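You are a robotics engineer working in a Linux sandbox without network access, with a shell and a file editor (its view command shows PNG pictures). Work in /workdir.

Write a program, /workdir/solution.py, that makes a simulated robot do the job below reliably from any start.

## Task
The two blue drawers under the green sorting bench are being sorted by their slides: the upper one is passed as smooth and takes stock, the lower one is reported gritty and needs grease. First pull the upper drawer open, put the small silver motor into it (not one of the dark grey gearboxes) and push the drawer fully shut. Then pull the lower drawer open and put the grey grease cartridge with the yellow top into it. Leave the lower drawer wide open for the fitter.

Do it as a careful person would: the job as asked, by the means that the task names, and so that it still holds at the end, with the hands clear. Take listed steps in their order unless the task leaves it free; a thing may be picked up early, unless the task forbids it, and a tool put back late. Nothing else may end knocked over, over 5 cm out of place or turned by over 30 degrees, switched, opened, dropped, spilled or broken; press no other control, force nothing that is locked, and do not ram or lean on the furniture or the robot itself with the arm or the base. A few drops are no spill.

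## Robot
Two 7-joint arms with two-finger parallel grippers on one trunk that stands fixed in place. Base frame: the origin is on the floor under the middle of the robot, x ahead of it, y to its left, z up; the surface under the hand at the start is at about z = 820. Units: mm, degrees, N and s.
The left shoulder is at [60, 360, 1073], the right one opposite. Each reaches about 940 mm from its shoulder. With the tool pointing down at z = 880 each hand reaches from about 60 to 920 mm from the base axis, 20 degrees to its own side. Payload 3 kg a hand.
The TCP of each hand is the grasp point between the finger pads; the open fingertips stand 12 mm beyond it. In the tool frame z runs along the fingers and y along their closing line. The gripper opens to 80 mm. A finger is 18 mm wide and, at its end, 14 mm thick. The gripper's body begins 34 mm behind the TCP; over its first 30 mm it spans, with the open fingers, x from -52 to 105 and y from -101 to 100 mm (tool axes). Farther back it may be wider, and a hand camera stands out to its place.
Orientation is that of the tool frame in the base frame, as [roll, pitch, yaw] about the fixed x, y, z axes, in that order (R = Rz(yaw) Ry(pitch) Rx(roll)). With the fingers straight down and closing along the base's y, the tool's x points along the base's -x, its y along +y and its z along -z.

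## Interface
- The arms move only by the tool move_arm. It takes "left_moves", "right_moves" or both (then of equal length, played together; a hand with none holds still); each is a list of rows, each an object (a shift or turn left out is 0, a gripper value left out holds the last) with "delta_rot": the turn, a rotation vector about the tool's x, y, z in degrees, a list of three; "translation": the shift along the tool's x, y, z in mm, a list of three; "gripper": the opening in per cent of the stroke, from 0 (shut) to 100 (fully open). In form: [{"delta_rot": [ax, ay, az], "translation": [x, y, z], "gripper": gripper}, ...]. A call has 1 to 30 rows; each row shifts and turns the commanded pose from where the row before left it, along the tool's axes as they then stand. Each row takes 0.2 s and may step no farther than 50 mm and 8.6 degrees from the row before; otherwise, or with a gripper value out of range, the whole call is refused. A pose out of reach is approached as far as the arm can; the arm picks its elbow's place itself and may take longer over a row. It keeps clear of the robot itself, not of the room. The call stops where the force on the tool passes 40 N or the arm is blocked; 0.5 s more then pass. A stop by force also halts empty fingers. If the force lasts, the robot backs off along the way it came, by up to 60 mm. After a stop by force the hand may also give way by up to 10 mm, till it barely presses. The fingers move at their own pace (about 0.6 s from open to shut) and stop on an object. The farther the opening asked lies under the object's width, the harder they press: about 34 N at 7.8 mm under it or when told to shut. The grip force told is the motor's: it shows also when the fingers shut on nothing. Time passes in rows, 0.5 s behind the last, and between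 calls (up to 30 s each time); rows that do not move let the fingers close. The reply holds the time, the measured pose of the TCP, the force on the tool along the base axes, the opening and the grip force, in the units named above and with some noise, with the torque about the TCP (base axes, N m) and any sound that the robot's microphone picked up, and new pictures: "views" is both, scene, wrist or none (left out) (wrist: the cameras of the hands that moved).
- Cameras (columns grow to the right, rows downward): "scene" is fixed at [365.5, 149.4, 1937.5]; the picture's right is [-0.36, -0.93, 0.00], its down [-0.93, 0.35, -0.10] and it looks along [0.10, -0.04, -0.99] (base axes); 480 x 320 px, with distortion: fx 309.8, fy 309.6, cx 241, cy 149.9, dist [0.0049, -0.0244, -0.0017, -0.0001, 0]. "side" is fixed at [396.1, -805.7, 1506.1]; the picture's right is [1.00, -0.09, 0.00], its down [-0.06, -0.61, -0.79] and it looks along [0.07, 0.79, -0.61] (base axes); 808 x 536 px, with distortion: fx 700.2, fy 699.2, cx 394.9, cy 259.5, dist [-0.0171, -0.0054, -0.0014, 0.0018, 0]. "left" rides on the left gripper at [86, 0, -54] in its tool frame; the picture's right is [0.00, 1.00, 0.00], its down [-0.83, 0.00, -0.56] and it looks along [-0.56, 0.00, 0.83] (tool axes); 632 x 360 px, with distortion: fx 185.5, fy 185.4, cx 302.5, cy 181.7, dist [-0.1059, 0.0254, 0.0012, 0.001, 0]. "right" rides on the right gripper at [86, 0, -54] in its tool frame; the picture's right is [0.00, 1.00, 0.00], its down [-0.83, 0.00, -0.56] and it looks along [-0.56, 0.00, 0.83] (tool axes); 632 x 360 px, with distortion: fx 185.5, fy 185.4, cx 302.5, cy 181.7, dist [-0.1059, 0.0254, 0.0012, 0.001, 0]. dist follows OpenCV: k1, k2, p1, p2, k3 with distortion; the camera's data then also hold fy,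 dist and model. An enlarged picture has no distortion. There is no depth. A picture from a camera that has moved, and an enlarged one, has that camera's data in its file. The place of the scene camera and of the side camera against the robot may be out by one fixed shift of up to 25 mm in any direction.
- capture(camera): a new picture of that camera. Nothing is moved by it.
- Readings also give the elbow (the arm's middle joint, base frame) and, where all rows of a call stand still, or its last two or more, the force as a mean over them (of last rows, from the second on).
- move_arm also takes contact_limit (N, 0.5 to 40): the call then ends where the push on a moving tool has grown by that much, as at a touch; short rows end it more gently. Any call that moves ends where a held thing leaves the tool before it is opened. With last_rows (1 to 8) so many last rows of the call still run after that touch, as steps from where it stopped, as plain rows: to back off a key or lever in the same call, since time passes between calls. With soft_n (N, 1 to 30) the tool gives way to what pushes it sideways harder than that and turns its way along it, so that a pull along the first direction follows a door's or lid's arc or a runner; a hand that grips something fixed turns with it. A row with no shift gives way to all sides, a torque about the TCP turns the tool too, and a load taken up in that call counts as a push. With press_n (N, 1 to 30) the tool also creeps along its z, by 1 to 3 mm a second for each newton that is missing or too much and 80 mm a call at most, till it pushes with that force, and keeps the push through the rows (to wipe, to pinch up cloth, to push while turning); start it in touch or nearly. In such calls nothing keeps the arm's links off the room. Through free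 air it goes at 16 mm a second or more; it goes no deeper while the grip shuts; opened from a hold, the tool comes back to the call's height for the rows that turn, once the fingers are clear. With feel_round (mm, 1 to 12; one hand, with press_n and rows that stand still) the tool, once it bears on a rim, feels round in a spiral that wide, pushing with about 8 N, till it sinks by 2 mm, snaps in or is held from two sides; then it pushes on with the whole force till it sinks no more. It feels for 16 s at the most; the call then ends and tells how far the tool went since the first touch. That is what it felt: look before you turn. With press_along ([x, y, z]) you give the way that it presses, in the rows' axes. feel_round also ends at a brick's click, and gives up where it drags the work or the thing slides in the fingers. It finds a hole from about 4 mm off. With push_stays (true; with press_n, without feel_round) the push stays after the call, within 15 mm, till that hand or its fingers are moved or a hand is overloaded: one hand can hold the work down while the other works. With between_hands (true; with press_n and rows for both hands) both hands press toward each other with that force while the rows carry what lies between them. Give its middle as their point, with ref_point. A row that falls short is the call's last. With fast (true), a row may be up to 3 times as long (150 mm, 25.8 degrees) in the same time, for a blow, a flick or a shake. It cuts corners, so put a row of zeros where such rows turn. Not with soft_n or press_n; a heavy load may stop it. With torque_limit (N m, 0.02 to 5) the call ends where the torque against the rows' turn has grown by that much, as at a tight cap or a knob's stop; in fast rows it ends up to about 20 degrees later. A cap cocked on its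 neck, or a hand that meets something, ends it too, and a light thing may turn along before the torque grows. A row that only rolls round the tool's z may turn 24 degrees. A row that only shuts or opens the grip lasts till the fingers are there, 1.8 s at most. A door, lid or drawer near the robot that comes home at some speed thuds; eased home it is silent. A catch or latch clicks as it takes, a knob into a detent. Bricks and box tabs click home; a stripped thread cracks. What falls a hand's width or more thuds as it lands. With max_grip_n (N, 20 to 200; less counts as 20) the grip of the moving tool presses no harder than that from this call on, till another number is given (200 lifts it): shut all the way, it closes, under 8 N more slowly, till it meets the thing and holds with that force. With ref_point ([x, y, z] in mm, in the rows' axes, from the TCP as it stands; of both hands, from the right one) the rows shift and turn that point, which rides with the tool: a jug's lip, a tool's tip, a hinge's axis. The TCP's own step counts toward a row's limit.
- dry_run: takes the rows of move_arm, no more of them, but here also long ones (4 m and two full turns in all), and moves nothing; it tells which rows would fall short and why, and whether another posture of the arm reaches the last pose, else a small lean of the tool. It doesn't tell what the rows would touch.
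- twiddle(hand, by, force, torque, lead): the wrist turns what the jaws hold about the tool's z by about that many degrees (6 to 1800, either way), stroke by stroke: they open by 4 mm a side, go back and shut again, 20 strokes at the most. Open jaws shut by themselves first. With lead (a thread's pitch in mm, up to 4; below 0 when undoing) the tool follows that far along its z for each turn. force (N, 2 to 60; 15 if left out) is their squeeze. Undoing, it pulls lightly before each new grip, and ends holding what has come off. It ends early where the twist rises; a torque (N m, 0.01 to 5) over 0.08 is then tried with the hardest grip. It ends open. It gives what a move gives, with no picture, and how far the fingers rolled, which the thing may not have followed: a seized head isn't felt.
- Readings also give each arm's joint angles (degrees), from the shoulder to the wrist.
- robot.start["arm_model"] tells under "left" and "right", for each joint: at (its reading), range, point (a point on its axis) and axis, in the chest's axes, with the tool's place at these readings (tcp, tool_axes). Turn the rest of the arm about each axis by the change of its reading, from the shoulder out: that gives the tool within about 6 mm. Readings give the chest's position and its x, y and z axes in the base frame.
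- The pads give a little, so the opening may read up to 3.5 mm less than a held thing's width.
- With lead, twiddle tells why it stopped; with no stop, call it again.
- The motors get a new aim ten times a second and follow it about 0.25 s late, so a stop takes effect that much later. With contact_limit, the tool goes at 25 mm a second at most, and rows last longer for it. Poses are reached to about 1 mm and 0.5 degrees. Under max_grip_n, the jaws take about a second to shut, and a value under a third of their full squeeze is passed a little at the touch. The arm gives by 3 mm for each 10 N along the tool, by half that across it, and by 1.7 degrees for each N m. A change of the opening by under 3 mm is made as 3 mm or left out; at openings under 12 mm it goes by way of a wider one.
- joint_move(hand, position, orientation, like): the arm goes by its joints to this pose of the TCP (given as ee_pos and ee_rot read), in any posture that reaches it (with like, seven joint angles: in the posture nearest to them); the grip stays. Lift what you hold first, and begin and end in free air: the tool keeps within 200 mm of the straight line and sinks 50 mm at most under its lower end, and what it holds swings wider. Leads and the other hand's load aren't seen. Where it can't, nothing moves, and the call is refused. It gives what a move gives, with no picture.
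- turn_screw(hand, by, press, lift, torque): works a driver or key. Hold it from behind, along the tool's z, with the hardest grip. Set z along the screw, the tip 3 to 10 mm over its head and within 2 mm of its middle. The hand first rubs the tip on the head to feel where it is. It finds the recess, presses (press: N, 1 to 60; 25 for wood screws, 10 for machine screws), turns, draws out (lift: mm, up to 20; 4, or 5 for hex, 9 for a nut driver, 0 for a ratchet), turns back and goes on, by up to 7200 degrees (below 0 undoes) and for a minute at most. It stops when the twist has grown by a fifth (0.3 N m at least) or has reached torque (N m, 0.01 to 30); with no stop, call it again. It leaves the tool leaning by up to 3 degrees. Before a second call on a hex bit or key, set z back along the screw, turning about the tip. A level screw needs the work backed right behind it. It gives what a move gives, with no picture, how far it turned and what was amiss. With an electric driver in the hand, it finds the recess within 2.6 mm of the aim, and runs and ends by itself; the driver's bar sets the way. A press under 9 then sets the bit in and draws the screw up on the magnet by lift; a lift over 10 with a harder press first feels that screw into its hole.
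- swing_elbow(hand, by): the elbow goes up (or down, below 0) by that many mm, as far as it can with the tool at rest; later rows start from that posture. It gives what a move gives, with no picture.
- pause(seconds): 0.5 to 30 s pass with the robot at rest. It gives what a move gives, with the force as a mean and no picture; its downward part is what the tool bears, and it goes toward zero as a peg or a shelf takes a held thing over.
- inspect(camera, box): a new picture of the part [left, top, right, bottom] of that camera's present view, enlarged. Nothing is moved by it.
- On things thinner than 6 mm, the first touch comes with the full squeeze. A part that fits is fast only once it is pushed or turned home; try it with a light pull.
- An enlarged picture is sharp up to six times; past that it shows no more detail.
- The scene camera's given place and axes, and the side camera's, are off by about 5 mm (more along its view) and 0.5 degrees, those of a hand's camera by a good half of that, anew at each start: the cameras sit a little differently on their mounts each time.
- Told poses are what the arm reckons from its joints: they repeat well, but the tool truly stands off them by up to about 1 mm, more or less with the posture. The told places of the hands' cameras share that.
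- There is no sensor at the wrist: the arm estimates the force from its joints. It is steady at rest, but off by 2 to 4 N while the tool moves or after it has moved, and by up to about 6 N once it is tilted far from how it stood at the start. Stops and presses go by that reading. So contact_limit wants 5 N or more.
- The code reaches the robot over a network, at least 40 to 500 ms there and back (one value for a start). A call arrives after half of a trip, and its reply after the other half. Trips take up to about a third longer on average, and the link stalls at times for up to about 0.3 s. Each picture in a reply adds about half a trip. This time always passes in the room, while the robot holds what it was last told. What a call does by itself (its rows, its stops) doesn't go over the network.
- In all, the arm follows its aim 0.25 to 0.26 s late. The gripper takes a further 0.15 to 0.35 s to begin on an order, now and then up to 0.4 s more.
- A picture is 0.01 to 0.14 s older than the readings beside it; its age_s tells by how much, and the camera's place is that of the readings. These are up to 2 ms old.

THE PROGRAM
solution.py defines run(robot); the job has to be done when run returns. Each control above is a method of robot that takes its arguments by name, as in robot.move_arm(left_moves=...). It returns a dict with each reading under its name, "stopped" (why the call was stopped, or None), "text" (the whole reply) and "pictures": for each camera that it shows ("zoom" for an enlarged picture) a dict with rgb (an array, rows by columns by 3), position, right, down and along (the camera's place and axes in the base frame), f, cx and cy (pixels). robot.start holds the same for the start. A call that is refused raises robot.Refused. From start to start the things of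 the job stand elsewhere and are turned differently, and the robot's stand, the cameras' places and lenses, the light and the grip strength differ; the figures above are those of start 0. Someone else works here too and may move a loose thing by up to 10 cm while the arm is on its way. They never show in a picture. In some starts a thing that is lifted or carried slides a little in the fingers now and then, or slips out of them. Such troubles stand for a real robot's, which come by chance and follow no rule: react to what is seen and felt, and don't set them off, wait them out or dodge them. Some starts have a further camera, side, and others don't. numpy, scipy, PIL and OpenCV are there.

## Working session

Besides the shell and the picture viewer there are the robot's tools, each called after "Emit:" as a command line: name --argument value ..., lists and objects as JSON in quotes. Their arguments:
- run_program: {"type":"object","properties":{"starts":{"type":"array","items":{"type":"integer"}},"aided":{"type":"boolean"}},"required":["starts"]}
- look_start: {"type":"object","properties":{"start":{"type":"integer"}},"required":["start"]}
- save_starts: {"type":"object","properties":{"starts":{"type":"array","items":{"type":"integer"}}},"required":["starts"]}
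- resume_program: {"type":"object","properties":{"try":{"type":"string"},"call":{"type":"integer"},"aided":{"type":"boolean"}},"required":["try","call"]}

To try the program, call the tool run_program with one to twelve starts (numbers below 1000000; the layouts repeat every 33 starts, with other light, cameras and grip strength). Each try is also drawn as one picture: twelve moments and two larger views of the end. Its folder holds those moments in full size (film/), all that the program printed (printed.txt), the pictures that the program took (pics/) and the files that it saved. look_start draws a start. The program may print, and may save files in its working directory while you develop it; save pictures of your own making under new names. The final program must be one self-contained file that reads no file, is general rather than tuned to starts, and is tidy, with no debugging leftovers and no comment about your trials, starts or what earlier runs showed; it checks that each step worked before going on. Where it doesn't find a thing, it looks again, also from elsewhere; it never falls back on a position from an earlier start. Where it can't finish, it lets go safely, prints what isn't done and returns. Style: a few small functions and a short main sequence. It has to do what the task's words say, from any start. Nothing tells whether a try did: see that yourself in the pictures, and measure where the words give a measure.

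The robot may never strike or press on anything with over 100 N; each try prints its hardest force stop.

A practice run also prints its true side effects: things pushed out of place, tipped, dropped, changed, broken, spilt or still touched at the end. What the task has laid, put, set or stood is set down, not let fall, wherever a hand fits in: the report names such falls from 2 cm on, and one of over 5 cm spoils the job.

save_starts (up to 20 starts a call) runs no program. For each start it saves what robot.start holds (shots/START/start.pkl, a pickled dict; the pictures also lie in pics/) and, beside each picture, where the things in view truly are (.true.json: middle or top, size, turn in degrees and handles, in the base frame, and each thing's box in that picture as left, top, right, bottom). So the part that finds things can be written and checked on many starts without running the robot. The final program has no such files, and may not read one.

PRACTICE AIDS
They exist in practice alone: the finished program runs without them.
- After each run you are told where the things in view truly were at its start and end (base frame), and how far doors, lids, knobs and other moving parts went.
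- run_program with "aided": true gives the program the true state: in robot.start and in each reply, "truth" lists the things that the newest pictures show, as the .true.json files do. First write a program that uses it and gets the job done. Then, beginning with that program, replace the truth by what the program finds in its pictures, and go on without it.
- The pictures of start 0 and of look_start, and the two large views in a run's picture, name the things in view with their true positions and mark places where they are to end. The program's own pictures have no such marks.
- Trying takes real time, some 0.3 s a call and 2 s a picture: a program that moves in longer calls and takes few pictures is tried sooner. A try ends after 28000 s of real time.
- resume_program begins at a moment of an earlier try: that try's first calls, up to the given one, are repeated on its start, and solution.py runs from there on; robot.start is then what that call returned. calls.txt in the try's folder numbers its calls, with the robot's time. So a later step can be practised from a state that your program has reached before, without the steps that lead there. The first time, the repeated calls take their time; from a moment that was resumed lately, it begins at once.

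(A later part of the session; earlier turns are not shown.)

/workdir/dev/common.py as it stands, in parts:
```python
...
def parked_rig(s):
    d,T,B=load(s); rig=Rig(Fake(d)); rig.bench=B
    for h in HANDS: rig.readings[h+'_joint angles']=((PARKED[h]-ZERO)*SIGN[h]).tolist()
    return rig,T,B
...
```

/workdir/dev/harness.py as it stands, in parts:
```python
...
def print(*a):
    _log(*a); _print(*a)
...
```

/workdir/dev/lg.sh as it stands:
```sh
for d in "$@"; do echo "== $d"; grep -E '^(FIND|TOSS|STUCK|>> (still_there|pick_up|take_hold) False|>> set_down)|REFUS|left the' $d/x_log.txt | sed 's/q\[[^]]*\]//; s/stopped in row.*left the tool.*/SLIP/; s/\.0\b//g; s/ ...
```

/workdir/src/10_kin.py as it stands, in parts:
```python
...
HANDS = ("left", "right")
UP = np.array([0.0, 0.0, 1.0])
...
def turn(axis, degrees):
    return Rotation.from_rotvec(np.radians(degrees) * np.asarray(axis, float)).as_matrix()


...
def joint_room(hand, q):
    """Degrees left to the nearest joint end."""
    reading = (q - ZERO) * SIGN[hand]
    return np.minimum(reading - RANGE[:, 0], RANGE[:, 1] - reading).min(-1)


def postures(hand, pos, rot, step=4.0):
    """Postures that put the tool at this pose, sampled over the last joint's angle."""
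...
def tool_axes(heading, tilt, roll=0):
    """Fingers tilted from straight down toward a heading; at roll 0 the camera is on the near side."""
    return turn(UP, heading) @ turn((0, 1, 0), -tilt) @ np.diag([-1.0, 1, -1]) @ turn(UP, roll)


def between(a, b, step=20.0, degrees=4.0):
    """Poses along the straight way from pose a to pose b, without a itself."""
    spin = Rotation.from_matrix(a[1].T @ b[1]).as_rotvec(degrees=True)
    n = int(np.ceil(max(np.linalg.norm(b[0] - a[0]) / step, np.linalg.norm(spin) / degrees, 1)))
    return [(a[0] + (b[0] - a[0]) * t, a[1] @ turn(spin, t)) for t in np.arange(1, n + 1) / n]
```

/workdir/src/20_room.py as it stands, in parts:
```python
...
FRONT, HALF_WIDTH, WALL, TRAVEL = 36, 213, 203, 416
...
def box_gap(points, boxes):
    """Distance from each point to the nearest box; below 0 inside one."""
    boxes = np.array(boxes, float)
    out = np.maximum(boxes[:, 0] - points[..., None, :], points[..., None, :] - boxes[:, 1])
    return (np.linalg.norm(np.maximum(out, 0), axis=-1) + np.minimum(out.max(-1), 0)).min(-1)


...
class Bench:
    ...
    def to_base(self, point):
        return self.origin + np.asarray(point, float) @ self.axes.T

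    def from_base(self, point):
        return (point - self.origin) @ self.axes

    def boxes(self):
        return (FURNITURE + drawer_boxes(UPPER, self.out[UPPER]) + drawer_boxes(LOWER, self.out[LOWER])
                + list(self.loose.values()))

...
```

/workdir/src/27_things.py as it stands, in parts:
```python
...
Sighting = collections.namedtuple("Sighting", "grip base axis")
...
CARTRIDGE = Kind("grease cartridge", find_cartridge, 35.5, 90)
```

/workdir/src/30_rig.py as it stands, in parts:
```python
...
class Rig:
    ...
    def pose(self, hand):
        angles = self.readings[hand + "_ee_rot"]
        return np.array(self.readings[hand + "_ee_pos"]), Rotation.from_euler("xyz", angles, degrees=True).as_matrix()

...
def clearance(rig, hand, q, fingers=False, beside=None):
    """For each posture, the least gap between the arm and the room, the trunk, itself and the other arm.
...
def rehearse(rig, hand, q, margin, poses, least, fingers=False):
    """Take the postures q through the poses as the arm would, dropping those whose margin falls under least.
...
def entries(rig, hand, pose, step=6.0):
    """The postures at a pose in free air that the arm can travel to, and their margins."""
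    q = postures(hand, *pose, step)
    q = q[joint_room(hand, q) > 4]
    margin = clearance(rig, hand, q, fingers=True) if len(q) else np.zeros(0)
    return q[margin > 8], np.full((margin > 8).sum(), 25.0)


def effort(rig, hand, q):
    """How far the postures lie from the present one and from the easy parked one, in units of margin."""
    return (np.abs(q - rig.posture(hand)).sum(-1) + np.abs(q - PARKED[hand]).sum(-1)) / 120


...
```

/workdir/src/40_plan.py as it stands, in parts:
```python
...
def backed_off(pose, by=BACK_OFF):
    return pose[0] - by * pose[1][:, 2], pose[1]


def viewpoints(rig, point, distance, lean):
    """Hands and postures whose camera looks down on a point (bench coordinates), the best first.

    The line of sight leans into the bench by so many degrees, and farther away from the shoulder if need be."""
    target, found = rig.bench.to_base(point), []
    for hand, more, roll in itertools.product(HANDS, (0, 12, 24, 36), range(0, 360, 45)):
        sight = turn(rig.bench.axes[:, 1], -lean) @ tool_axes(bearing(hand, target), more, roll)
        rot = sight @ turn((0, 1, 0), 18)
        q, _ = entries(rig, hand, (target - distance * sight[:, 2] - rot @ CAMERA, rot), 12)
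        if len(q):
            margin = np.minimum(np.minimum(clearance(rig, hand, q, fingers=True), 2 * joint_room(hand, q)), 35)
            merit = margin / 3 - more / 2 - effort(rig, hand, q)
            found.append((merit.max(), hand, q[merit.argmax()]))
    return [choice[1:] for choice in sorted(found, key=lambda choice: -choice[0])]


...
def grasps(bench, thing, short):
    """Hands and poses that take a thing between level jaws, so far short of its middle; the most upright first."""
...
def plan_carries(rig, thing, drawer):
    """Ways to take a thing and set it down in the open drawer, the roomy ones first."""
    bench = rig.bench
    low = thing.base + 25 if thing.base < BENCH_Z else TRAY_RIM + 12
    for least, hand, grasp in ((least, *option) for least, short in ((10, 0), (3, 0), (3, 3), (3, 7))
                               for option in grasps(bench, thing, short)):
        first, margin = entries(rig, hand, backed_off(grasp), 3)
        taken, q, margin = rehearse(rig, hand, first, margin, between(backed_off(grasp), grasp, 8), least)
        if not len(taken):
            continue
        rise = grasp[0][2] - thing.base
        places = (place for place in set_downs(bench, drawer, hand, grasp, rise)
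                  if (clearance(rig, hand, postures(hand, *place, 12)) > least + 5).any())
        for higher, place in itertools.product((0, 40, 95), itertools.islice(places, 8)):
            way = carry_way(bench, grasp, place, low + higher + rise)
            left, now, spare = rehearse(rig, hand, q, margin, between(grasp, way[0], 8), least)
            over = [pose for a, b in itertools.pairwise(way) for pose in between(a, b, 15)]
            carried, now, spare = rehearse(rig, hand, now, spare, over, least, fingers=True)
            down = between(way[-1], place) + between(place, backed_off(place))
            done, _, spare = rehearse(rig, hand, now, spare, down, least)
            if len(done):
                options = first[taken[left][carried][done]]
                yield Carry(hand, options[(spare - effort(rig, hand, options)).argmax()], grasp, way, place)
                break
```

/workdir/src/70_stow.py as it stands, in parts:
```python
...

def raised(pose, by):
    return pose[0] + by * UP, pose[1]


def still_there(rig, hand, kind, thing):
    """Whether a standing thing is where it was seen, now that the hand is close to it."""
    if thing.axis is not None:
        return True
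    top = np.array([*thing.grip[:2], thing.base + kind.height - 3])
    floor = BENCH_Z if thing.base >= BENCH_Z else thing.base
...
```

Emit:
run_program --starts '[80,81,82,83,84,85,86,87,88,89,90,91]'

```text
start 80: the program ran to its end; ended at 358 s after 169 calls; force stops 0; side effects: none; picture: runs/016_start80/film.png
truly, at the start (base frame, mm): sorting bench upper drawer middle [786.0, 334.0, 680.0], slid to 0.0 (shut 0.0, open 416.0); pinion motor middle [953.0, 175.0, 841.0], turned -55.0 degrees; sorting bench second drawer middle [786.0, 334.0, 547.0], slid to 0.0 (shut 0.0, open 416.0); grease cartridge middle [686.0, 417.0, 865.0], turned -176.0 degrees; brass pulley middle [439.0, 568.0, 831.0], turned 138.0 degrees; brass pulley middle [473.0, 601.0, 831.0], turned 58.0 degrees; brass pulley middle [413.0, 599.0, 831.0], turned 52.0 degrees; brass pulley middle [504.0, 632.0, 831.0], turned -90.0 degrees; brass pulley middle [445.0, 626.0, 831.0], turned -39.0 degrees; parts bin middle [460.0, 643.0, 855.0], turned -45.0 degrees; brass pulley middle [384.0, 624.0, 831.0], turned -112.0 degrees; brass pulley middle [476.0, 660.0, 831.0], turned -172.0 degrees; brass pulley middle [535.0, 661.0, 831.0], turned 97.0 degrees; brass pulley middle [414.0, 656.0, 831.0], turned -66.0 degrees
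truly, at the end (base frame, mm): sorting bench upper drawer middle [786.0, 334.0, 680.0], slid to 0.0 (shut 0.0, open 416.0); pinion motor middle [786.0, 349.0, 659.0], turned 73.0 degrees; sorting bench second drawer middle [501.0, 48.0, 547.0], slid to 403.4 (shut 0.0, open 416.0); grease cartridge middle [494.0, 46.0, 559.0], turned 144.0 degrees; sorting bench second drawer floor top [556.0, 104.0, 514.0], turned -45.0 degrees
truly, parts that move: sorting bench upper drawer slides from 0 (shut) to 416 (open) mm: 0 at the start, 0 to 334.3 on the way, 0 at the end; sorting bench second drawer slides from 0 (shut) to 416 (open) mm: 0 at the start, 0 to 403.4 on the way, 403.4 at the end

start 81: the program ran to its end; ended at 260 s after 147 calls; force stops 0; side effects: none; picture: runs/016_start81/film.png
truly, at the start (base frame, mm): sorting bench upper drawer middle [716.0, 192.0, 680.0], slid to 0.0 (shut 0.0, open 416.0); pinion motor middle [835.0, 130.0, 841.0], turned 165.0 degrees; sorting bench second drawer middle [716.0, 192.0, 547.0], slid to 0.0 (shut 0.0, open 416.0); grease cartridge middle [687.0, 218.0, 865.0], turned 172.0 degrees; parts tray middle [855.0, 148.0, 828.0], turned -45.0 degrees; parts bin middle [389.0, 502.0, 855.0], turned -45.0 degrees; brass pulley middle [374.0, 485.0, 831.0], turned -39.0 degrees
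truly, at the end (base frame, mm): sorting bench upper drawer middle [716.0, 192.0, 680.0], slid to 0.0 (shut 0.0, open 416.0); pinion motor middle [683.0, 165.0, 665.0], turned 149.0 degrees; sorting bench second drawer middle [431.0, -92.0, 547.0], slid to 402.5 (shut 0.0, open 416.0); grease cartridge middle [422.0, -96.0, 559.0], turned 133.0 degrees; sorting bench second drawer floor top [486.0, -37.0, 514.0], turned -45.0 degrees
truly, parts that move: sorting bench upper drawer slides from 0 (shut) to 416 (open) mm: 0 at the start, 0 to 334.9 on the way, 0 at the end; sorting bench second drawer slides from 0 (shut) to 416 (open) mm: 0 at the start, 0 to 402.5 on the way, 402.5 at the end

start 82: the program ran to its end; ended at 367 s after 209 calls; force stops 0; side effects: none; picture: runs/016_start82/film.png
truly, at the start (base frame, mm): sorting bench upper drawer middle [857.0, 263.0, 680.0], slid to 0.0 (shut 0.0, open 416.0); pinion motor middle [932.0, 236.0, 841.0], turned -149.0 degrees; sorting bench second drawer middle [857.0, 263.0, 547.0], slid to 0.0 (shut 0.0, open 416.0); grease cartridge middle [725.0, 377.0, 865.0], turned -3.0 degrees; brass pulley middle [544.0, 530.0, 831.0], turned 58.0 degrees; brass pulley middle [515.0, 555.0, 831.0], turned -39.0 degrees; parts bin middle [530.0, 573.0, 855.0], turned -45.0 degrees; brass pulley middle [575.0, 561.0, 831.0], turned -90.0 degrees; brass pulley middle [484.0, 585.0, 831.0], turned -66.0 degrees; brass pulley middle [547.0, 589.0, 831.0], turned -172.0 degrees; brass pulley middle [606.0, 590.0, 831.0], turned 97.0 degrees; brass pulley middle [517.0, 615.0, 831.0], turned 134.0 degrees; brass pulley middle [579.0, 619.0, 831.0], turned 153.0 degrees; brass pulley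 middle [548.0, 649.0, 831.0], turned -69.0 degrees; parts tray middle [890.0, 255.0, 828.0], turned -45.0 degrees
truly, at the end (base frame, mm): sorting bench upper drawer middle [857.0, 263.0, 680.0], slid to 0.0 (shut 0.0, open 416.0); pinion motor middle [824.0, 238.0, 665.0], turned -174.0 degrees; sorting bench second drawer middle [572.0, -22.0, 547.0], slid to 403.3 (shut 0.0, open 416.0); grease cartridge middle [563.0, -23.0, 532.0], turned 3.0 degrees; sorting bench second drawer floor top [627.0, 33.0, 514.0], turned -45.0 degrees
truly, parts that move: sorting bench upper drawer slides from 0 (shut) to 416 (open) mm: 0 at the start, 0 to 336.5 on the way, 0 at the end; sorting bench second drawer slides from 0 (shut) to 416 (open) mm: 0 at the start, 0 to 403.3 on the way, 403.3 at the end

start 83: the program ran to its end; ended at 286 s after 157 calls; force stops 0; side effects: none; picture: runs/016_start83/film.png
truly, at the start (base frame, mm): sorting bench upper drawer middle [687.0, -220.0, 680.0], slid to 0.0 (shut 0.0, open 416.0); pinion motor middle [674.0, -533.0, 841.0], turned -32.0 degrees; sorting bench second drawer middle [687.0, -220.0, 547.0], slid to 0.0 (shut 0.0, open 416.0); grease cartridge middle [646.0, -117.0, 865.0], turned -120.0 degrees; parts tray middle [695.0, -412.0, 828.0], turned -135.0 degrees; parts bin middle [997.0, 106.0, 855.0], turned -135.0 degrees; brass pulley middle [985.0, 62.0, 831.0], turned -180.0 degrees
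truly, at the end (base frame, mm): sorting bench upper drawer middle [687.0, -220.0, 680.0], slid to -0.0 (shut 0.0, open 416.0); pinion motor middle [653.0, -184.0, 665.0], turned 30.0 degrees; sorting bench second drawer middle [401.0, 66.0, 547.0], slid to 405.2 (shut 0.0, open 416.0); grease cartridge middle [399.0, 68.0, 559.0], turned -115.0 degrees; sorting bench second drawer floor top [456.0, 11.0, 514.0], turned -135.0 degrees; tote box middle [767.0, -696.0, 1332.0], turned -137.0 degrees
truly, parts that move: sorting bench upper drawer slides from 0 (shut) to 416 (open) mm: 0 at the start, 0 to 307 on the way, -0 at the end; sorting bench second drawer slides from 0 (shut) to 416 (open) mm: 0 at the start, 0 to 405.2 on the way, 405.2 at the end

start 84: the program ran to its end; ended at 315 s after 164 calls; force stops 0; side effects: none; picture: runs/016_start84/film.png
truly, at the start (base frame, mm): sorting bench upper drawer middle [786.0, 404.0, 680.0], slid to 0.0 (shut 0.0, open 416.0); pinion motor middle [941.0, 247.0, 841.0], turned -149.0 degrees; sorting bench second drawer middle [786.0, 404.0, 547.0], slid to 0.0 (shut 0.0, open 416.0); grease cartridge middle [828.0, 571.0, 865.0], turned -118.0 degrees; brass pulley middle [439.0, 639.0, 831.0], turned 138.0 degrees; brass pulley middle [412.0, 669.0, 831.0], turned 52.0 degrees; brass pulley middle [473.0, 672.0, 831.0], turned 58.0 degrees; brass pulley middle [445.0, 697.0, 831.0], turned -39.0 degrees; brass pulley middle [384.0, 695.0, 831.0], turned -112.0 degrees; parts bin middle [460.0, 714.0, 855.0], turned -45.0 degrees; brass pulley middle [504.0, 702.0, 831.0], turned -90.0 degrees; brass pulley middle [414.0, 727.0, 831.0], turned -66.0 degrees; brass pulley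 middle [476.0, 731.0, 831.0], turned -172.0 degrees
truly, at the end (base frame, mm): sorting bench upper drawer middle [786.0, 404.0, 680.0], slid to 0.0 (shut 0.0, open 416.0); pinion motor middle [755.0, 373.0, 665.0], turned -167.0 degrees; sorting bench upper drawer floor top [841.0, 460.0, 647.0], turned -45.0 degrees; sorting bench second drawer middle [501.0, 119.0, 547.0], slid to 403.5 (shut 0.0, open 416.0); grease cartridge middle [498.0, 115.0, 559.0], turned -162.0 degrees; sorting bench second drawer floor top [556.0, 174.0, 514.0], turned -45.0 degrees
truly, parts that move: sorting bench upper drawer slides from 0 (shut) to 416 (open) mm: 0 at the start, 0 to 333.1 on the way, 0 at the end; sorting bench second drawer slides from 0 (shut) to 416 (open) mm: 0 at the start, 0 to 403.5 on the way, 403.5 at the end

start 85: the program ran to its end; ended at 247 s after 135 calls; force stops 0; side effects: none; picture: runs/016_start85/film.png
truly, at the start (base frame, mm): sorting bench upper drawer middle [716.0, 404.0, 680.0], slid to 0.0 (shut 0.0, open 416.0); pinion motor middle [916.0, 285.0, 841.0], turned 109.0 degrees; sorting bench second drawer middle [716.0, 404.0, 547.0], slid to 0.0 (shut 0.0, open 416.0); grease cartridge middle [566.0, 509.0, 865.0], turned -117.0 degrees; brass pulley middle [368.0, 639.0, 831.0], turned 138.0 degrees; brass pulley middle [402.0, 672.0, 831.0], turned 58.0 degrees; brass pulley middle [342.0, 669.0, 831.0], turned 52.0 degrees; brass pulley middle [433.0, 702.0, 831.0], turned -90.0 degrees; parts bin middle [389.0, 714.0, 855.0], turned -45.0 degrees; brass pulley middle [374.0, 697.0, 831.0], turned -39.0 degrees; brass pulley middle [464.0, 732.0, 831.0], turned 97.0 degrees; brass pulley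 middle [405.0, 731.0, 831.0], turned -172.0 degrees; brass pulley middle [314.0, 695.0, 831.0], turned -112.0 degrees; brass pulley middle [343.0, 727.0, 831.0], turned -66.0 degrees; brass pulley middle [437.0, 761.0, 831.0], turned 153.0 degrees; brass pulley middle [376.0, 757.0, 831.0], turned 134.0 degrees
truly, at the end (base frame, mm): sorting bench upper drawer middle [716.0, 404.0, 680.0], slid to -0.0 (shut 0.0, open 416.0); pinion motor middle [683.0, 375.0, 665.0], turned 85.0 degrees; sorting bench second drawer middle [431.0, 120.0, 547.0], slid to 402.6 (shut 0.0, open 416.0); grease cartridge middle [426.0, 113.0, 559.0], turned -166.0 degrees; sorting bench second drawer floor top [486.0, 175.0, 514.0], turned -45.0 degrees
truly, parts that move: sorting bench upper drawer slides from 0 (shut) to 416 (open) mm: 0 at the start, 0 to 335.7 on the way, -0 at the end; sorting bench second drawer slides from 0 (shut) to 416 (open) mm: 0 at the start, 0 to 402.6 on the way, 402.6 at the end

start 86: the program ran to its end; ended at 222 s after 121 calls; force stops 0; side effects: none; picture: runs/016_start86/film.png
truly, at the start (base frame, mm): sorting bench upper drawer middle [786.0, 192.0, 680.0], slid to 0.0 (shut 0.0, open 416.0); pinion motor middle [852.0, 124.0, 841.0], turned 47.0 degrees; sorting bench second drawer middle [786.0, 192.0, 547.0], slid to 0.0 (shut 0.0, open 416.0); grease cartridge middle [614.0, 345.0, 865.0], turned 105.0 degrees; brass pulley middle [439.0, 427.0, 831.0], turned 138.0 degrees; brass pulley middle [473.0, 460.0, 831.0], turned 58.0 degrees; brass pulley middle [412.0, 457.0, 831.0], turned 52.0 degrees; brass pulley middle [504.0, 490.0, 831.0], turned -90.0 degrees; brass pulley middle [445.0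, 485.0, 831.0], turned -39.0 degrees; parts bin middle [460.0, 502.0, 855.0], turned -45.0 degrees; brass pulley middle [384.0, 483.0, 831.0], turned -112.0 degrees; brass pulley middle [535.0, 520.0, 831.0], turned 97.0 degrees; brass pulley middle [476.0, 519.0, 831.0], turned -172.0 degrees; brass pulley middle [414.0, 515.0, 831.0], turned -66.0 degrees
truly, at the end (base frame, mm): sorting bench upper drawer middle [786.0, 192.0, 680.0], slid to 0.0 (shut 0.0, open 416.0); pinion motor middle [760.0, 161.0, 665.0], turned 19.0 degrees; sorting bench second drawer middle [500.0, -94.0, 547.0], slid to 405.2 (shut 0.0, open 416.0); grease cartridge middle [499.0, -99.0, 559.0], turned 56.0 degrees; sorting bench second drawer floor top [555.0, -39.0, 514.0], turned -45.0 degrees
truly, parts that move: sorting bench upper drawer slides from 0 (shut) to 416 (open) mm: 0 at the start, 0 to 335.7 on the way, 0 at the end; sorting bench second drawer slides from 0 (shut) to 416 (open) mm: 0 at the start, 0 to 405.2 on the way, 405.2 at the end

start 87: the program ran to its end; ended at 301 s after 151 calls; force stops 0; side effects: none; picture: runs/016_start87/film.png
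truly, at the start (base frame, mm): sorting bench upper drawer middle [716.0, 192.0, 680.0], slid to 0.0 (shut 0.0, open 416.0); pinion motor middle [753.0, 143.0, 841.0], turned -142.0 degrees; sorting bench second drawer middle [716.0, 192.0, 547.0], slid to 0.0 (shut 0.0, open 416.0); grease cartridge middle [443.0, 194.0, 865.0], turned 153.0 degrees; parts tray middle [774.0, 159.0, 828.0], turned -45.0 degrees
truly, at the end (base frame, mm): sorting bench upper drawer middle [716.0, 192.0, 680.0], slid to 0.0 (shut 0.0, open 416.0); pinion motor middle [719.0, 194.0, 665.0], turned -173.0 degrees; sorting bench second drawer middle [430.0, -93.0, 547.0], slid to 403.8 (shut 0.0, open 416.0); grease cartridge middle [421.0, -97.0, 559.0], turned 125.0 degrees; sorting bench second drawer floor top [485.0, -38.0, 514.0], turned -45.0 degrees
truly, parts that move: sorting bench upper drawer slides from 0 (shut) to 416 (open) mm: 0 at the start, 0 to 333.1 on the way, 0 at the end; sorting bench second drawer slides from 0 (shut) to 416 (open) mm: 0 at the start, 0 to 403.8 on the way, 403.8 at the end

start 88: the program ran to its end; ended at 255 s after 134 calls; force stops 0; side effects: none; picture: runs/016_start88/film.png
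truly, at the start (base frame, mm): sorting bench upper drawer middle [786.0, 334.0, 680.0], slid to 0.0 (shut 0.0, open 416.0); pinion motor middle [938.0, 179.0, 841.0], turned 148.0 degrees; sorting bench second drawer middle [786.0, 334.0, 547.0], slid to 0.0 (shut 0.0, open 416.0); grease cartridge middle [590.0, 259.0, 865.0], turned 157.0 degrees; parts tray middle [822.0, 186.0, 828.0], turned -45.0 degrees; brass pulley middle [413.0, 599.0, 831.0], turned 52.0 degrees; brass pulley middle [445.0, 626.0, 831.0], turned -39.0 degrees; parts bin middle [460.0, 643.0, 855.0], turned -45.0 degrees; brass pulley middle [384.0, 624.0, 831.0], turned -112.0 degrees; brass pulley middle [476.0, 660.0, 831.0], turned -172.0 degrees; brass pulley middle [414.0, 656.0, 831.0], turned -66.0 degrees
truly, at the end (base frame, mm): sorting bench upper drawer middle [786.0, 334.0, 680.0], slid to 0.0 (shut 0.0, open 416.0); pinion motor middle [759.0, 302.0, 665.0], turned 128.0 degrees; sorting bench second drawer middle [514.0, 61.0, 547.0], slid to 385.7 (shut 0.0, open 416.0); grease cartridge middle [505.0, 48.0, 559.0], turned 133.0 degrees; sorting bench second drawer floor top [569.0, 116.0, 514.0], turned -45.0 degrees
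truly, parts that move: sorting bench upper drawer slides from 0 (shut) to 416 (open) mm: 0 at the start, 0 to 335.1 on the way, 0 at the end; sorting bench second drawer slides from 0 (shut) to 416 (open) mm: 0 at the start, 0 to 385.7 on the way, 385.7 at the end

start 89: the program ran to its end; ended at 230 s after 120 calls; force stops 0; side effects: none; picture: runs/016_start89/film.png
truly, at the start (base frame, mm): sorting bench upper drawer middle [716.0, 334.0, 680.0], slid to 0.0 (shut 0.0, open 416.0); pinion motor middle [822.0, 152.0, 841.0], turned 54.0 degrees; sorting bench second drawer middle [716.0, 334.0, 547.0], slid to 0.0 (shut 0.0, open 416.0); grease cartridge middle [488.0, 301.0, 865.0], turned 32.0 degrees
truly, at the end (base frame, mm): sorting bench upper drawer middle [716.0, 334.0, 680.0], slid to 0.0 (shut 0.0, open 416.0); pinion motor middle [689.0, 303.0, 665.0], turned 25.0 degrees; sorting bench second drawer middle [429.0, 47.0, 547.0], slid to 405.2 (shut 0.0, open 416.0); grease cartridge middle [428.0, 38.0, 559.0], turned -1.0 degrees; sorting bench second drawer floor top [484.0, 102.0, 514.0], turned -45.0 degrees
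truly, parts that move: sorting bench upper drawer slides from 0 (shut) to 416 (open) mm: 0 at the start, 0 to 334.9 on the way, 0 at the end; sorting bench second drawer slides from 0 (shut) to 416 (open) mm: 0 at the start, 0 to 405.2 on the way, 405.2 at the end

start 90: the program ran to its end; ended at 269 s after 133 calls; force stops 0; side effects: none; picture: runs/016_start90/film.png
truly, at the start (base frame, mm): sorting bench upper drawer middle [786.0, 334.0, 680.0], slid to 0.0 (shut 0.0, open 416.0); pinion motor middle [783.0, 205.0, 841.0], turned 84.0 degrees; sorting bench second drawer middle [786.0, 334.0, 547.0], slid to 0.0 (shut 0.0, open 416.0); grease cartridge middle [651.0, 230.0, 865.0], turned 108.0 degrees; brass pulley middle [413.0, 599.0, 831.0], turned 52.0 degrees; brass pulley middle [445.0, 626.0, 831.0], turned -39.0 degrees; brass pulley middle [384.0, 624.0, 831.0], turned -112.0 degrees
truly, at the end (base frame, mm): sorting bench upper drawer middle [786.0, 334.0, 680.0], slid to 0.0 (shut 0.0, open 416.0); pinion motor middle [801.0, 261.0, 665.0], turned 61.0 degrees; sorting bench second drawer middle [514.0, 61.0, 547.0], slid to 385.1 (shut 0.0, open 416.0); grease cartridge middle [502.0, 49.0, 559.0], turned 86.0 degrees; sorting bench second drawer floor top [569.0, 116.0, 514.0], turned -45.0 degrees
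truly, parts that move: sorting bench upper drawer slides from 0 (shut) to 416 (open) mm: 0 at the start, 0 to 335.6 on the way, 0 at the end; sorting bench second drawer slides from 0 (shut) to 416 (open) mm: 0 at the start, 0 to 385.1 on the way, 385.1 at the end

start 91: the program ran to its end; ended at 279 s after 129 calls; force stops 0; side effects: none; picture: runs/016_start91/film.png
truly, at the start (base frame, mm): sorting bench upper drawer middle [786.0, 334.0, 680.0], slid to 0.0 (shut 0.0, open 416.0); pinion motor middle [887.0, 184.0, 841.0], turned 75.0 degrees; sorting bench second drawer middle [786.0, 334.0, 547.0], slid to 0.0 (shut 0.0, open 416.0); grease cartridge middle [672.0, 336.0, 865.0], turned 172.0 degrees; brass pulley middle [439.0, 568.0, 831.0], turned 138.0 degrees; brass pulley middle [473.0, 601.0, 831.0], turned 58.0 degrees; brass pulley middle [413.0, 599.0, 831.0], turned 52.0 degrees; brass pulley middle [445.0, 626.0, 831.0], turned -39.0 degrees; parts bin middle [460.0, 643.0, 855.0], turned -45.0 degrees; brass pulley middle [384.0, 624.0, 831.0], turned -112.0 degrees; brass pulley middle [504.0, 632.0, 831.0], turned -90.0 degrees; brass pulley middle [414.0, 656.0, 831.0], turned -66.0 degrees; brass pulley middle [476.0, 660.0, 831.0], turned -172.0 degrees; brass pulley middle [535.0, 661.0, 831.0], turned 97.0 degrees; brass pulley middle [446.0, 686.0, 831.0], turned 134.0 degrees; brass pulley middle [508.0, 690.0, 831.0], turned 153.0 degrees
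truly, at the end (base frame, mm): sorting bench upper drawer middle [786.0, 334.0, 680.0], slid to 0.0 (shut 0.0, open 416.0); pinion motor middle [752.0, 305.0, 665.0], turned 55.0 degrees; sorting bench upper drawer floor top [842.0, 389.0, 647.0], turned -45.0 degrees; sorting bench second drawer middle [514.0, 61.0, 547.0], slid to 385.6 (shut 0.0, open 416.0); grease cartridge middle [499.0, 50.0, 559.0], turned 139.0 degrees; sorting bench second drawer floor top [569.0, 116.0, 514.0], turned -45.0 degrees
truly, parts that move: sorting bench upper drawer slides from 0 (shut) to 416 (open) mm: 0 at the start, 0 to 333.1 on the way, 0 at the end; sorting bench second drawer slides from 0 (shut) to 416 (open) mm: 0 at the start, 0 to 385.6 on the way, 385.6 at the end
```

```bash
cd /workdir && sh dev/lg.sh runs/016_start80 runs/016_start82 runs/016_start87 runs/016_start84 | sed 's/ true None.*//'
```

```text
== runs/016_start80
FIND 001_grease_230 [150,-40,820] -> ([221.3,131.8,872],822,None)
FIND 002_grease_50 [221,132,820] -> ([220.9,132.3,872],820,None)
FIND 003_motor_230 [150,-40,820] -> ([239.8,-227.6,837.5],822,None)
FIND 004_motor_50 [240,-228,820] -> ([240.7,-227.2,837.5],822,None)
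    97.3 move_ l b[241.1,-226.9,917.2] F[0,0,1] w0 g25  SLIP
>> set_down False
FIND 005_motor_230 [150,-240,820] -> ([258.7,-215.3,837.5],822,273)
FIND 006_motor_50 [259,-215,820] -> ([256.6,-215.3,837.5],822,270)
>> pick_up False
FIND 007_motor_230 [150,-240,820] -> ([256.4,-216.1,837.5],822,291)
FIND 008_motor_50 [256,-216,820] -> ([255.4,-216.6,837.5],822,288)
>> set_down True
FIND 009_motor_230 [-167,0,648] -> ([-91.4,5.4,651],648,297)
FIND 010_motor_50 [-91,5,648] -> ([-89.5,6.1,651],648,297)
FIND 011_grease_230 [150,160,820] -> ([220.6,131.7,872],822,None)
FIND 012_grease_50 [221,132,820] -> ([221.2,131.5,872],820,None)
>> set_down True
FIND 013_grease_230 [-202,0,514] -> ([-177.6,2.5,566.5],514.5,None)
FIND 014_grease_50 [-178,3,514] -> ([-176.8,2.4,566.5],514.5,None)
== runs/016_start82
FIND 001_grease_230 [150,-40,820] -> ([218.4,171.1,872],822,None)
FIND 002_grease_50 [218,171,820] -> ([218.8,171.1,872],820,None)
FIND 003_motor_230 [150,-40,820] -> ([269.3,-74.7,837.5],822,None)
FIND 004_motor_50 [269,-75,820] -> ([268.5,-74.1,837.5],822,None)
    79.4 move_ l b[-143.7,-1.8,781.5] F[-1,0,1] w0 g31.7  heard: thud SLIP
>> set_down False
FIND 005_motor_230 [-168,0,648] -> ([-145.6,-5,656],648,None)
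FIND 006_motor_50 [-146,-5,648] -> ([-145.3,-4.6,656],648,None)
>> set_down True
FIND 007_motor_230 [-168,0,648] -> ([-145.9,1.5,656],648,None)
FIND 008_motor_50 [-146,2,648] -> ([-144.7,1.5,656],648,None)
FIND 009_grease_230 [150,160,820] -> ([219.5,172.3,872],822,None)
FIND 010_grease_50 [220,172,820] -> ([218.6,171.1,872],820,None)
   282.9 move_ l b[-178.4,-0.6,641.1] F[0,1,0] w0 g31.7  heard: thud SLIP
>> set_down False
FIND 011_grease_230 [-202,0,514] -> ([-228,-37.7,519.5],514.5,44)
FIND 012_grease_50 [-228,-38,514] -> ([-223.7,-35,519.5],514.5,44)
   325 move_ l b[-205.8,-23,561.4] F[0,0,0] w0 g30.6  SLIP
>> set_down False
FIND 013_grease_230 [-202,0,514] -> ([-203.1,-29.8,519.5],514.5,48)
FIND 014_grease_50 [-203,-30,514] -> ([-202.5,-27.7,519.5],514.5,48)
>> set_down True
FIND 015_grease_230 [-202,0,514] -> ([-176.1,-1.1,519.5],514.5,52)
FIND 016_grease_50 [-176,-1,514] -> ([-176.8,-0.4,519.5],514.5,48)
== runs/016_start87
FIND 001_grease_230 [150,-40,820] -> ([38.8,193.9,872],822,None)
FIND 002_grease_50 [39,194,820] -> ([40,192.5,872],820,None)
FIND 003_motor_230 [150,-40,820] -> ([225.8,-63.2,837.5],822,None)
FIND 004_motor_50 [226,-63,820] -> ([226.4,-62.1,837.5],822,None)
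    81.5 move_ l b[-142,-0.1,805.5] F[2,2,2] w4.7 g0  heard: thud SLIP
>> set_down False
FIND 005_motor_230 [-167,0,648] -> ([-57.4,-167.9,656],648,None)
FIND 006_motor_50 [-57,-168,648] -> ([-54.2,-168.9,656],648,None)
>> set_down True
FIND 007_motor_230 [-167,0,648] -> ([-95.4,-4.5,656],648,None)
FIND 008_motor_50 [-95,-4,648] -> ([-94.4,-5,656],648,None)
FIND 009_grease_230 [150,160,820] -> ([39.5,192.8,872],820,None)
FIND 010_grease_50 [40,193,820] -> ([39.9,192.6,872],820,None)
>> set_down True
FIND 011_grease_230 [-202,0,514] -> ([-180.9,1.9,566.5],514.5,None)
FIND 012_grease_50 [-181,2,514] -> ([-179.7,2.2,566.5],514.5,None)
== runs/016_start84
FIND 001_grease_230 [150,-40,820] -> None
FIND 002_grease_230 [150,160,820] -> None
FIND 003_grease_230 [150,-240,820] -> None
FIND 004_grease_230 [400,-40,820] -> ([381,89.3,872],822,None)
FIND 005_grease_50 [381,89,820] -> ([381,89.8,872],820,None)
FIND 006_motor_230 [150,-40,820] -> ([232.8,-219.9,837.5],822,None)
FIND 007_motor_50 [233,-220,820] -> ([234.2,-220.6,837.5],822,None)
>> set_down True
FIND 008_motor_230 [-167,0,648] -> ([-142.9,1,656],648,None)
FIND 009_motor_50 [-143,1,648] -> ([-142.6,1.9,656],648,None)
FIND 010_grease_230 [400,160,820] -> ([381.5,89.7,872],822,None)
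FIND 011_grease_50 [382,90,820] -> ([381.1,89.7,872],820,None)
>> set_down True
FIND 012_grease_230 [-202,0,514] -> ([-175.9,0.6,566.5],514.5,None)
FIND 013_grease_50 [-176,1,514] -> ([-175.5,0.4,566.5],514.5,None)
```

```bash
cd /workdir && cat dev/x4.py; echo ------; cat dev/mc.py; echo ------; cat dev/common.py | head -60; nproc
```

```text
def run(robot):
    rig=Rig(robot); b=rig.bench=find_bench([rig.corrected(h,robot.start['pictures'][h]) for h in HANDS])
    rnd=np.random.default_rng(int(b.origin.sum()*1000))
    global set_down
    proper=set_down; left=[0]
    def toss(rig,kind,carry):
        if left[0]<=0: return proper(rig,kind,carry)
        left[0]-=1; h=carry.hand; way=[carry.grasp]+carry.way+[raised(carry.place,30)]
        P=[p for a,c in itertools.pairwise(way[1:]) for p in between(a,c,20)]
        on=[k for k,p in enumerate(P) if b.from_base(p[0])[0]>110]
        k=on[rnd.integers(len(on))] if on and rnd.random()<0.8 else rnd.integers(len(P)*2//3,len(P))
        p=carry.way[0] if on and rnd.random()<0.3 else P[k]
        if not glide(rig,h,*([c for c in carry.way[:1]]+[c for c in carry.way[1:] if b.from_base(c[0])[0]>b.from_base(p[0])[0]-1 and b.from_base(p[0])[0]<70]),p): 
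            glide(rig,h,raised(rig.pose(h),40)); return False
        q=raised(p,25); ax=turn(UP,rnd.random()*360)[:,0]
        tilted=(q[0],turn(ax,28)@q[1])
        if rehearse(rig,h,rig.posture(h)[None],np.array([20.]),between(p,tilted),3)[0].size: glide(rig,h,tilted)
        set_jaws(rig,h,75); _log('TOSS',kind.name,b.from_base(rig.pose(h)[0]).round()); glide(rig,h,raised(rig.pose(h),40)); return False
    set_down=toss
    try:
        search(rig,CARTRIDGE,np.array([150,100,BENCH_Z]))
        slide(rig,UPPER,min(340,free_travel(b,UPPER)),45); left[0]=5
        try: stow(rig,MOTOR,UPPER)
        except Stuck as e: print('STUCK',e)
        b.loose.pop(MOTOR,None)
        slide(rig,UPPER,0,0)
        slide(rig,LOWER,min(410,free_travel(b,LOWER)),25); left[0]=5
        stow(rig,CARTRIDGE,LOWER)
    except Stuck as e: print('STUCK',e)
    for h in HANDS: swing(rig,h,PARKED[h])
------
exec(open('/workdir/dev/common.py').read())
mode=sys.argv[1]; rnd=np.random.default_rng(int(sys.argv[2])); bad=0; n=0; tm=0
for s in range(33):
    rig,T,B=parked_rig(s)
    m0=B.from_base(np.array(T['motor']['centre'])); c0=B.from_base(np.array(T['grease']['centre']))
    for kind,p0,dr in ((MOTOR,m0,0),(CARTRIDGE,c0,1)):
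        p=p0.copy(); axis=None
        if mode=='moved': p+=turn(UP,rnd.random()*360)[:,0]*rnd.uniform(50,100); p[0]=max(p[0],30)
        if mode=='lying': p+=(np.array([60,np.clip(p[1],-100,100),p[2]])-p)*rnd.random()+rnd.normal(0,25,3); p[0]=max(p[0],30); axis=int(rnd.integers(360))
        B.out=[min(335,free_travel(B,0)),0] if dr==0 else [0,403]
        B.loose={CARTRIDGE:box_on(c0,820,55.5,90)} if dr==0 else {}
        th=Sighting(np.array([p[0],p[1],837.5]),822,axis) if dr==0 else Sighting(np.array([p[0],p[1],872 if axis is None else 825]),820,axis)
        t=time.time(); C=next(plan_carries(rig,th,dr),None); t=time.time()-t; tm=max(tm,t if C else 0); n+=1
        if C is None:
            bad+=1; P=B.to_base(th.grip); print(s,kind.name[:5],p[:2].round(),axis,'reach',round(min(np.linalg.norm(P-SHOULDER[h]) for h in HANDS)),'cart',c0[:2].round(),f'{t:.0f}s',flush=True)
print(mode,bad,'of',n,'longest',round(tm))
------
import sys,time,json,pickle,glob,os
exec(''.join(open(f).read() for f in sorted(glob.glob('/workdir/src/*.py'))))
np.set_printoptions(suppress=True,linewidth=200,precision=1)
def load(s):
    d=pickle.load(open(f'/workdir/shots/{s}/start.pkl','rb'))
    t=json.load(open(f'/workdir/shots/{s}/pics/000_scene.true.json'))['things']
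    T={k:[x for x in t if k in x['name']] for k in('upper','motor','grease','tray')}
    T={k:v[0] if v else None for k,v in T.items()}
    u=T['upper']; return d,T,Bench(u['handles'][0],np.degrees(np.arctan2(-u['axis'][1],-u['axis'][0])))
class Fake:
    class Refused(Exception): pass
    def __init__(s,d): s.start=d
def parked_rig(s):
    d,T,B=load(s); rig=Rig(Fake(d)); rig.bench=B
    for h in HANDS: rig.readings[h+'_joint angles']=((PARKED[h]-ZERO)*SIGN[h]).tolist()
    return rig,T,B
def rd(h,q): return ((q-ZERO)*SIGN[h]).round().astype(int).tolist()
2
```

```bash
cd /workdir && cat > dev/map.py <<'E'
exec(open('/workdir/dev/common.py').read())
s=int(sys.argv[1]); rig,T,B=parked_rig(s); B.out=[0,403]; B.loose={}
print('start',s,'origin',B.origin.round(),'heading',round(B.heading))
print('   u:  '+'      '.join(f'{u:4d}' for u in (-160,-120,-80,0,80,120,160)))
for v in (0,-40,-80,-180,-260,-300):
    row=[]
    for u in (-160,-120,-80,0,80,120,160):
        c=''
        for axis in (0,45,90,135):
            th=Sighting(np.array([v,u,519.5]),514.5,axis)
            ok=False
            for hand,grasp in grasps(B,th,0):
                first,margin=entries(rig,hand,backed_off(grasp),6)
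                if len(first) and len(rehearse(rig,hand,first,margin,between(backed_off(grasp),grasp,15),3)[0]): ok=True;break
            c+='|/-\\'[axis//45] if ok else '.'
        row.append(c)
    print(f'{v:5d}  '+'      '.join(row),flush=True)
E
(time timeout 500 python3 dev/map.py 1 > /tmp/m1.txt) 2>&1 | grep real & (timeout 500 python3 dev/map.py 24 > /tmp/m2.txt); wait; cat /tmp/m1.txt /tmp/m2.txt
```

```text
real	0m40.434s
start 1 origin [622.  99.   0.] heading 45
   u:  -160      -120       -80         0        80       120       160
    0  ....      ....      |...      |...      |...      ....      ....
  -40  ....      ...\      |..\      |/.\      |/..      ./..      ....
  -80  ..-.      ..-\      |/-\      |/-\      |/-\      ./-.      ..-.
 -180  ..-.      ./-\      |/-\      |/-\      |/-\      ./-\      ..-.
 -260  ....      ./..      |/.\      |/.\      |/.\      ...\      ....
 -300  ....      ....      |...      |...      |...      ....      ....
start 24 origin [622. 170.   0.] heading 45
   u:  -160      -120       -80         0        80       120       160
    0  ....      ....      |...      |...      |...      ....      ....
  -40  ....      ...\      |..\      |/.\      |/..      ./..      ....
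  -80  ..-.      ..-\      |/-\      |/-\      |/-\      ./-.      ..-.
 -180  ..-.      ./-\      |/-\      |/-\      |/-\      ./-\      ..-.
 -260  ....      ./..      |/.\      |/.\      |/.\      ...\      ....
 -300  ....      ....      |...      |...      |...      ....      ....
```

```bash
cd /workdir && cp -r src dev/src_v2 && python3 - <<'E'
p='src/40_plan.py'; s=open(p).read()
s+='''

def plan_strokes(rig, kind, thing, drawer):
    """Hands, postures and ways for shut fingertips to come down behind a lying thing and roll it to mid-drawer."""
    bench = rig.bench
    inward = (np.array([FRONT - bench.out[drawer], 0, 0]) / 2 - thing.grip) @ turn(UP, thing.axis)[:, 1]
    outward = thing.axis - 90 * np.sign(inward)
    for tilt, swerve, hand, roll in itertools.product((0, 12, 22, 30), (0, 25, -25), HANDS, (0, 180)):
        rot = tool_axes(bench.heading + outward + swerve, tilt, roll)
        behind, beyond = ((bench.to_base(thing.grip + 17 * UP + (kind.width / 2 + by) * turn(UP, outward)[:, 0]), rot)
                          for by in (20, -np.clip(abs(inward), 30, 90)))
        way = [backed_off(raised(behind, 35)), raised(behind, 35), behind, beyond, raised(beyond, 40)]
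        first, margin = entries(rig, hand, way[0])
        left, _, margin = rehearse(rig, hand, first, margin, along(way, 10), 3)
        if len(left) and box_gap(bench.from_base(behind[0]), bench.boxes()) > 18:
            yield hand, first[left][(margin - effort(rig, hand, first[left])).argmax()], way[1:]
'''
s=s.replace('''            over = [pose for a, b in itertools.pairwise(way) for pose in between(a, b, 15)]
            carried, now, spare = rehearse(rig, hand, now, spare, over, least, fingers=True)
''','''            carried, now, spare = rehearse(rig, hand, now, spare, along(way, 15), least, fingers=True)
''')
s=s.replace('''def viewpoints(''','''def raised(pose, by):
    return pose[0] + by * UP, pose[1]


def along(corners, step):
    return [pose for a, b in itertools.pairwise(corners) for pose in between(a, b, step)]


def viewpoints(''',1)
open(p,'w').write(s)
p='src/70_stow.py'; s=open(p).read()
s=s.replace('''def raised(pose, by):
    return pose[0] + by * UP, pose[1]


''','')
open(p,'w').write(s)
E
cat > dev/map2.py <<'E'
exec(open('/workdir/dev/common.py').read())
s=int(sys.argv[1]); rig,T,B=parked_rig(s); B.out=[0,403]; B.loose={}
print('start',s,'origin',B.origin.round(),'heading',round(B.heading))
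US=(-175,-150,-120,-80,0,80,120,150)
print('   u:  '+'    '.join(f'{u:4d}' for u in US))
for v in (30,0,-40,-80,-180,-260,-300):
    row=[]
    for u in US:
        c=''
        for axis in (0,45,90,135):
            th=Sighting(np.array([v,u,519.5]),514.5,axis)
            ok=False
            for hand,grasp in grasps(B,th,0):
                first,margin=entries(rig,hand,backed_off(grasp),6)
                if len(first) and len(rehearse(rig,hand,first,margin,between(backed_off(grasp),grasp,15),3)[0]): ok=True;break
            if ok: c+='g'
            else:
                st=next(plan_strokes(rig,CARTRIDGE,th,1),None)
                c+='.' if st is None else str(int(round(np.degrees(np.arccos(-st[2][0][1][2,2]))/10)))
        row.append(c)
    print(f'{v:5d}  '+'    '.join(row),flush=True)
E
(timeout 550 python3 dev/map2.py 1 > /tmp/m1.txt) & (timeout 550 python3 dev/map2.py 0 > /tmp/m2.txt); wait; cat /tmp/m1.txt /tmp/m2.txt
```

```text
start 1 origin [622.  99.   0.] heading 45
   u:  -175    -150    -120     -80       0      80     120     150
   30  ....    ....    ....    ....    ....    ....    ....    ....
    0  ....    ....    ....    g...    g...    g...    ....    ....
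  -40  ....    ....    ...g    g.3g    gg.g    gg3.    .g..    ....
  -80  ....    ..g.    3.gg    gggg    gggg    gggg    3gg.    ..g.
 -180  ..g.    ..g.    2ggg    gggg    gggg    gggg    2ggg    ..g.
 -260  ....    ....    .g..    gg1g    gg1g    gg1g    ...g    ....
 -300  ....    ....    ....    g...    g...    g...    ....    ....
start 0 origin [610. 130.   0.] heading 0
   u:  -175    -150    -120     -80       0      80     120     150
   30  ....    ....    ....    ....    ....    ....    ....    ....
    0  ....    ....    ....    g...    g...    g...    ....    ....
  -40  ....    ....    ...g    g.3g    gg.g    gg3.    .g..    ....
  -80  ..g.    ..g.    3.gg    gggg    gggg    gggg    3gg.    ..g.
 -180  ..g.    ..g.    2ggg    gggg    gggg    gggg    2ggg    ..g.
 -260  ....    ....    .g..    gg1g    gg1g    gg1g    ...g    ....
 -300  ....    ....    ....    g...    g...    g...    ....    ....
```

```bash
cd /workdir && cat > dev/d1.py <<'E'
exec(open('/workdir/dev/common.py').read())
rig,T,B=parked_rig(1); B.out=[0,403]; B.loose={}
def best(hand,pose,fingers=False):
    q=postures(hand,*pose,4)
    q=q[joint_room(hand,q)>4]
    return round(clearance(rig,hand,q,fingers).max()) if len(q) else None
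for name,tips,out in (('rear',[(v,0) for v in (-20,0,20,40,60)],0),('left',[(-180,u) for u in (140,160,180)],90),('right',[(-180,-u) for u in (140,160,180)],-90)):
  for tip in tips:
    for roll in (0,180):
        r=[]
        for tilt in (0,12,20,26,32,40,48):
            rot=tool_axes(B.heading+out,tilt,roll)
            for h in (14,):
                p=B.to_base((*tip,514.5+h))-12*rot[:,2]
                c=[best(hd,(p,rot)) for hd in HANDS]; c=[x for x in c if x is not None]
                r.append(max(c) if c else None)
        print(name,tip,roll,r)
E
python3 dev/d1.py
```

```text
rear (-20, 0) 0 [-42, -4, 21, 17, 6, -10, None]
rear (-20, 0) 180 [-56, -37, -23, -13, -2, 13, 13]
rear (0, 0) 0 [-51, -24, 1, 14, 6, -10, -18]
rear (0, 0) 180 [-76, -57, -43, -33, -22, -7, 8]
rear (20, 0) 0 [-59, -44, -19, -6, 2, -10, None]
rear (20, 0) 180 [-96, -77, -63, -53, -42, -27, -12]
rear (40, 0) 0 [-62, -56, -39, -26, -18, -10, None]
rear (40, 0) 180 [-116, -97, -83, -73, -62, -47, -32]
rear (60, 0) 0 [-82, -64, -59, -46, -38, -28, None]
rear (60, 0) 180 [-131, -117, -103, -93, -82, -67, -52]
left (-180, 140) 0 [6, 20, 29, 17, 6, -10, -18]
left (-180, 140) 180 [-6, -11, -11, -3, 8, 23, 13]
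left (-180, 160) 0 [-14, 0, 10, 17, 6, -10, -18]
left (-180, 160) 180 [-9, -3, -5, -3, 0, 9, 13]
left (-180, 180) 0 [-7, -14, -10, -2, 6, -10, -18]
left (-180, 180) 180 [-7, -1, 2, 1, 2, 5, 9]
right (-180, -140) 0 [6, 20, 29, 17, 6, -10, -18]
right (-180, -140) 180 [-6, -11, -11, -3, 8, 23, 13]
right (-180, -160) 0 [-14, 0, 10, 17, 6, -10, None]
right (-180, -160) 180 [-9, -3, -5, -3, 0, 9, 13]
right (-180, -180) 0 [-7, -14, -10, -2, 6, -10, None]
right (-180, -180) 180 [-7, -1, 2, 1, 2, 5, 9]
```

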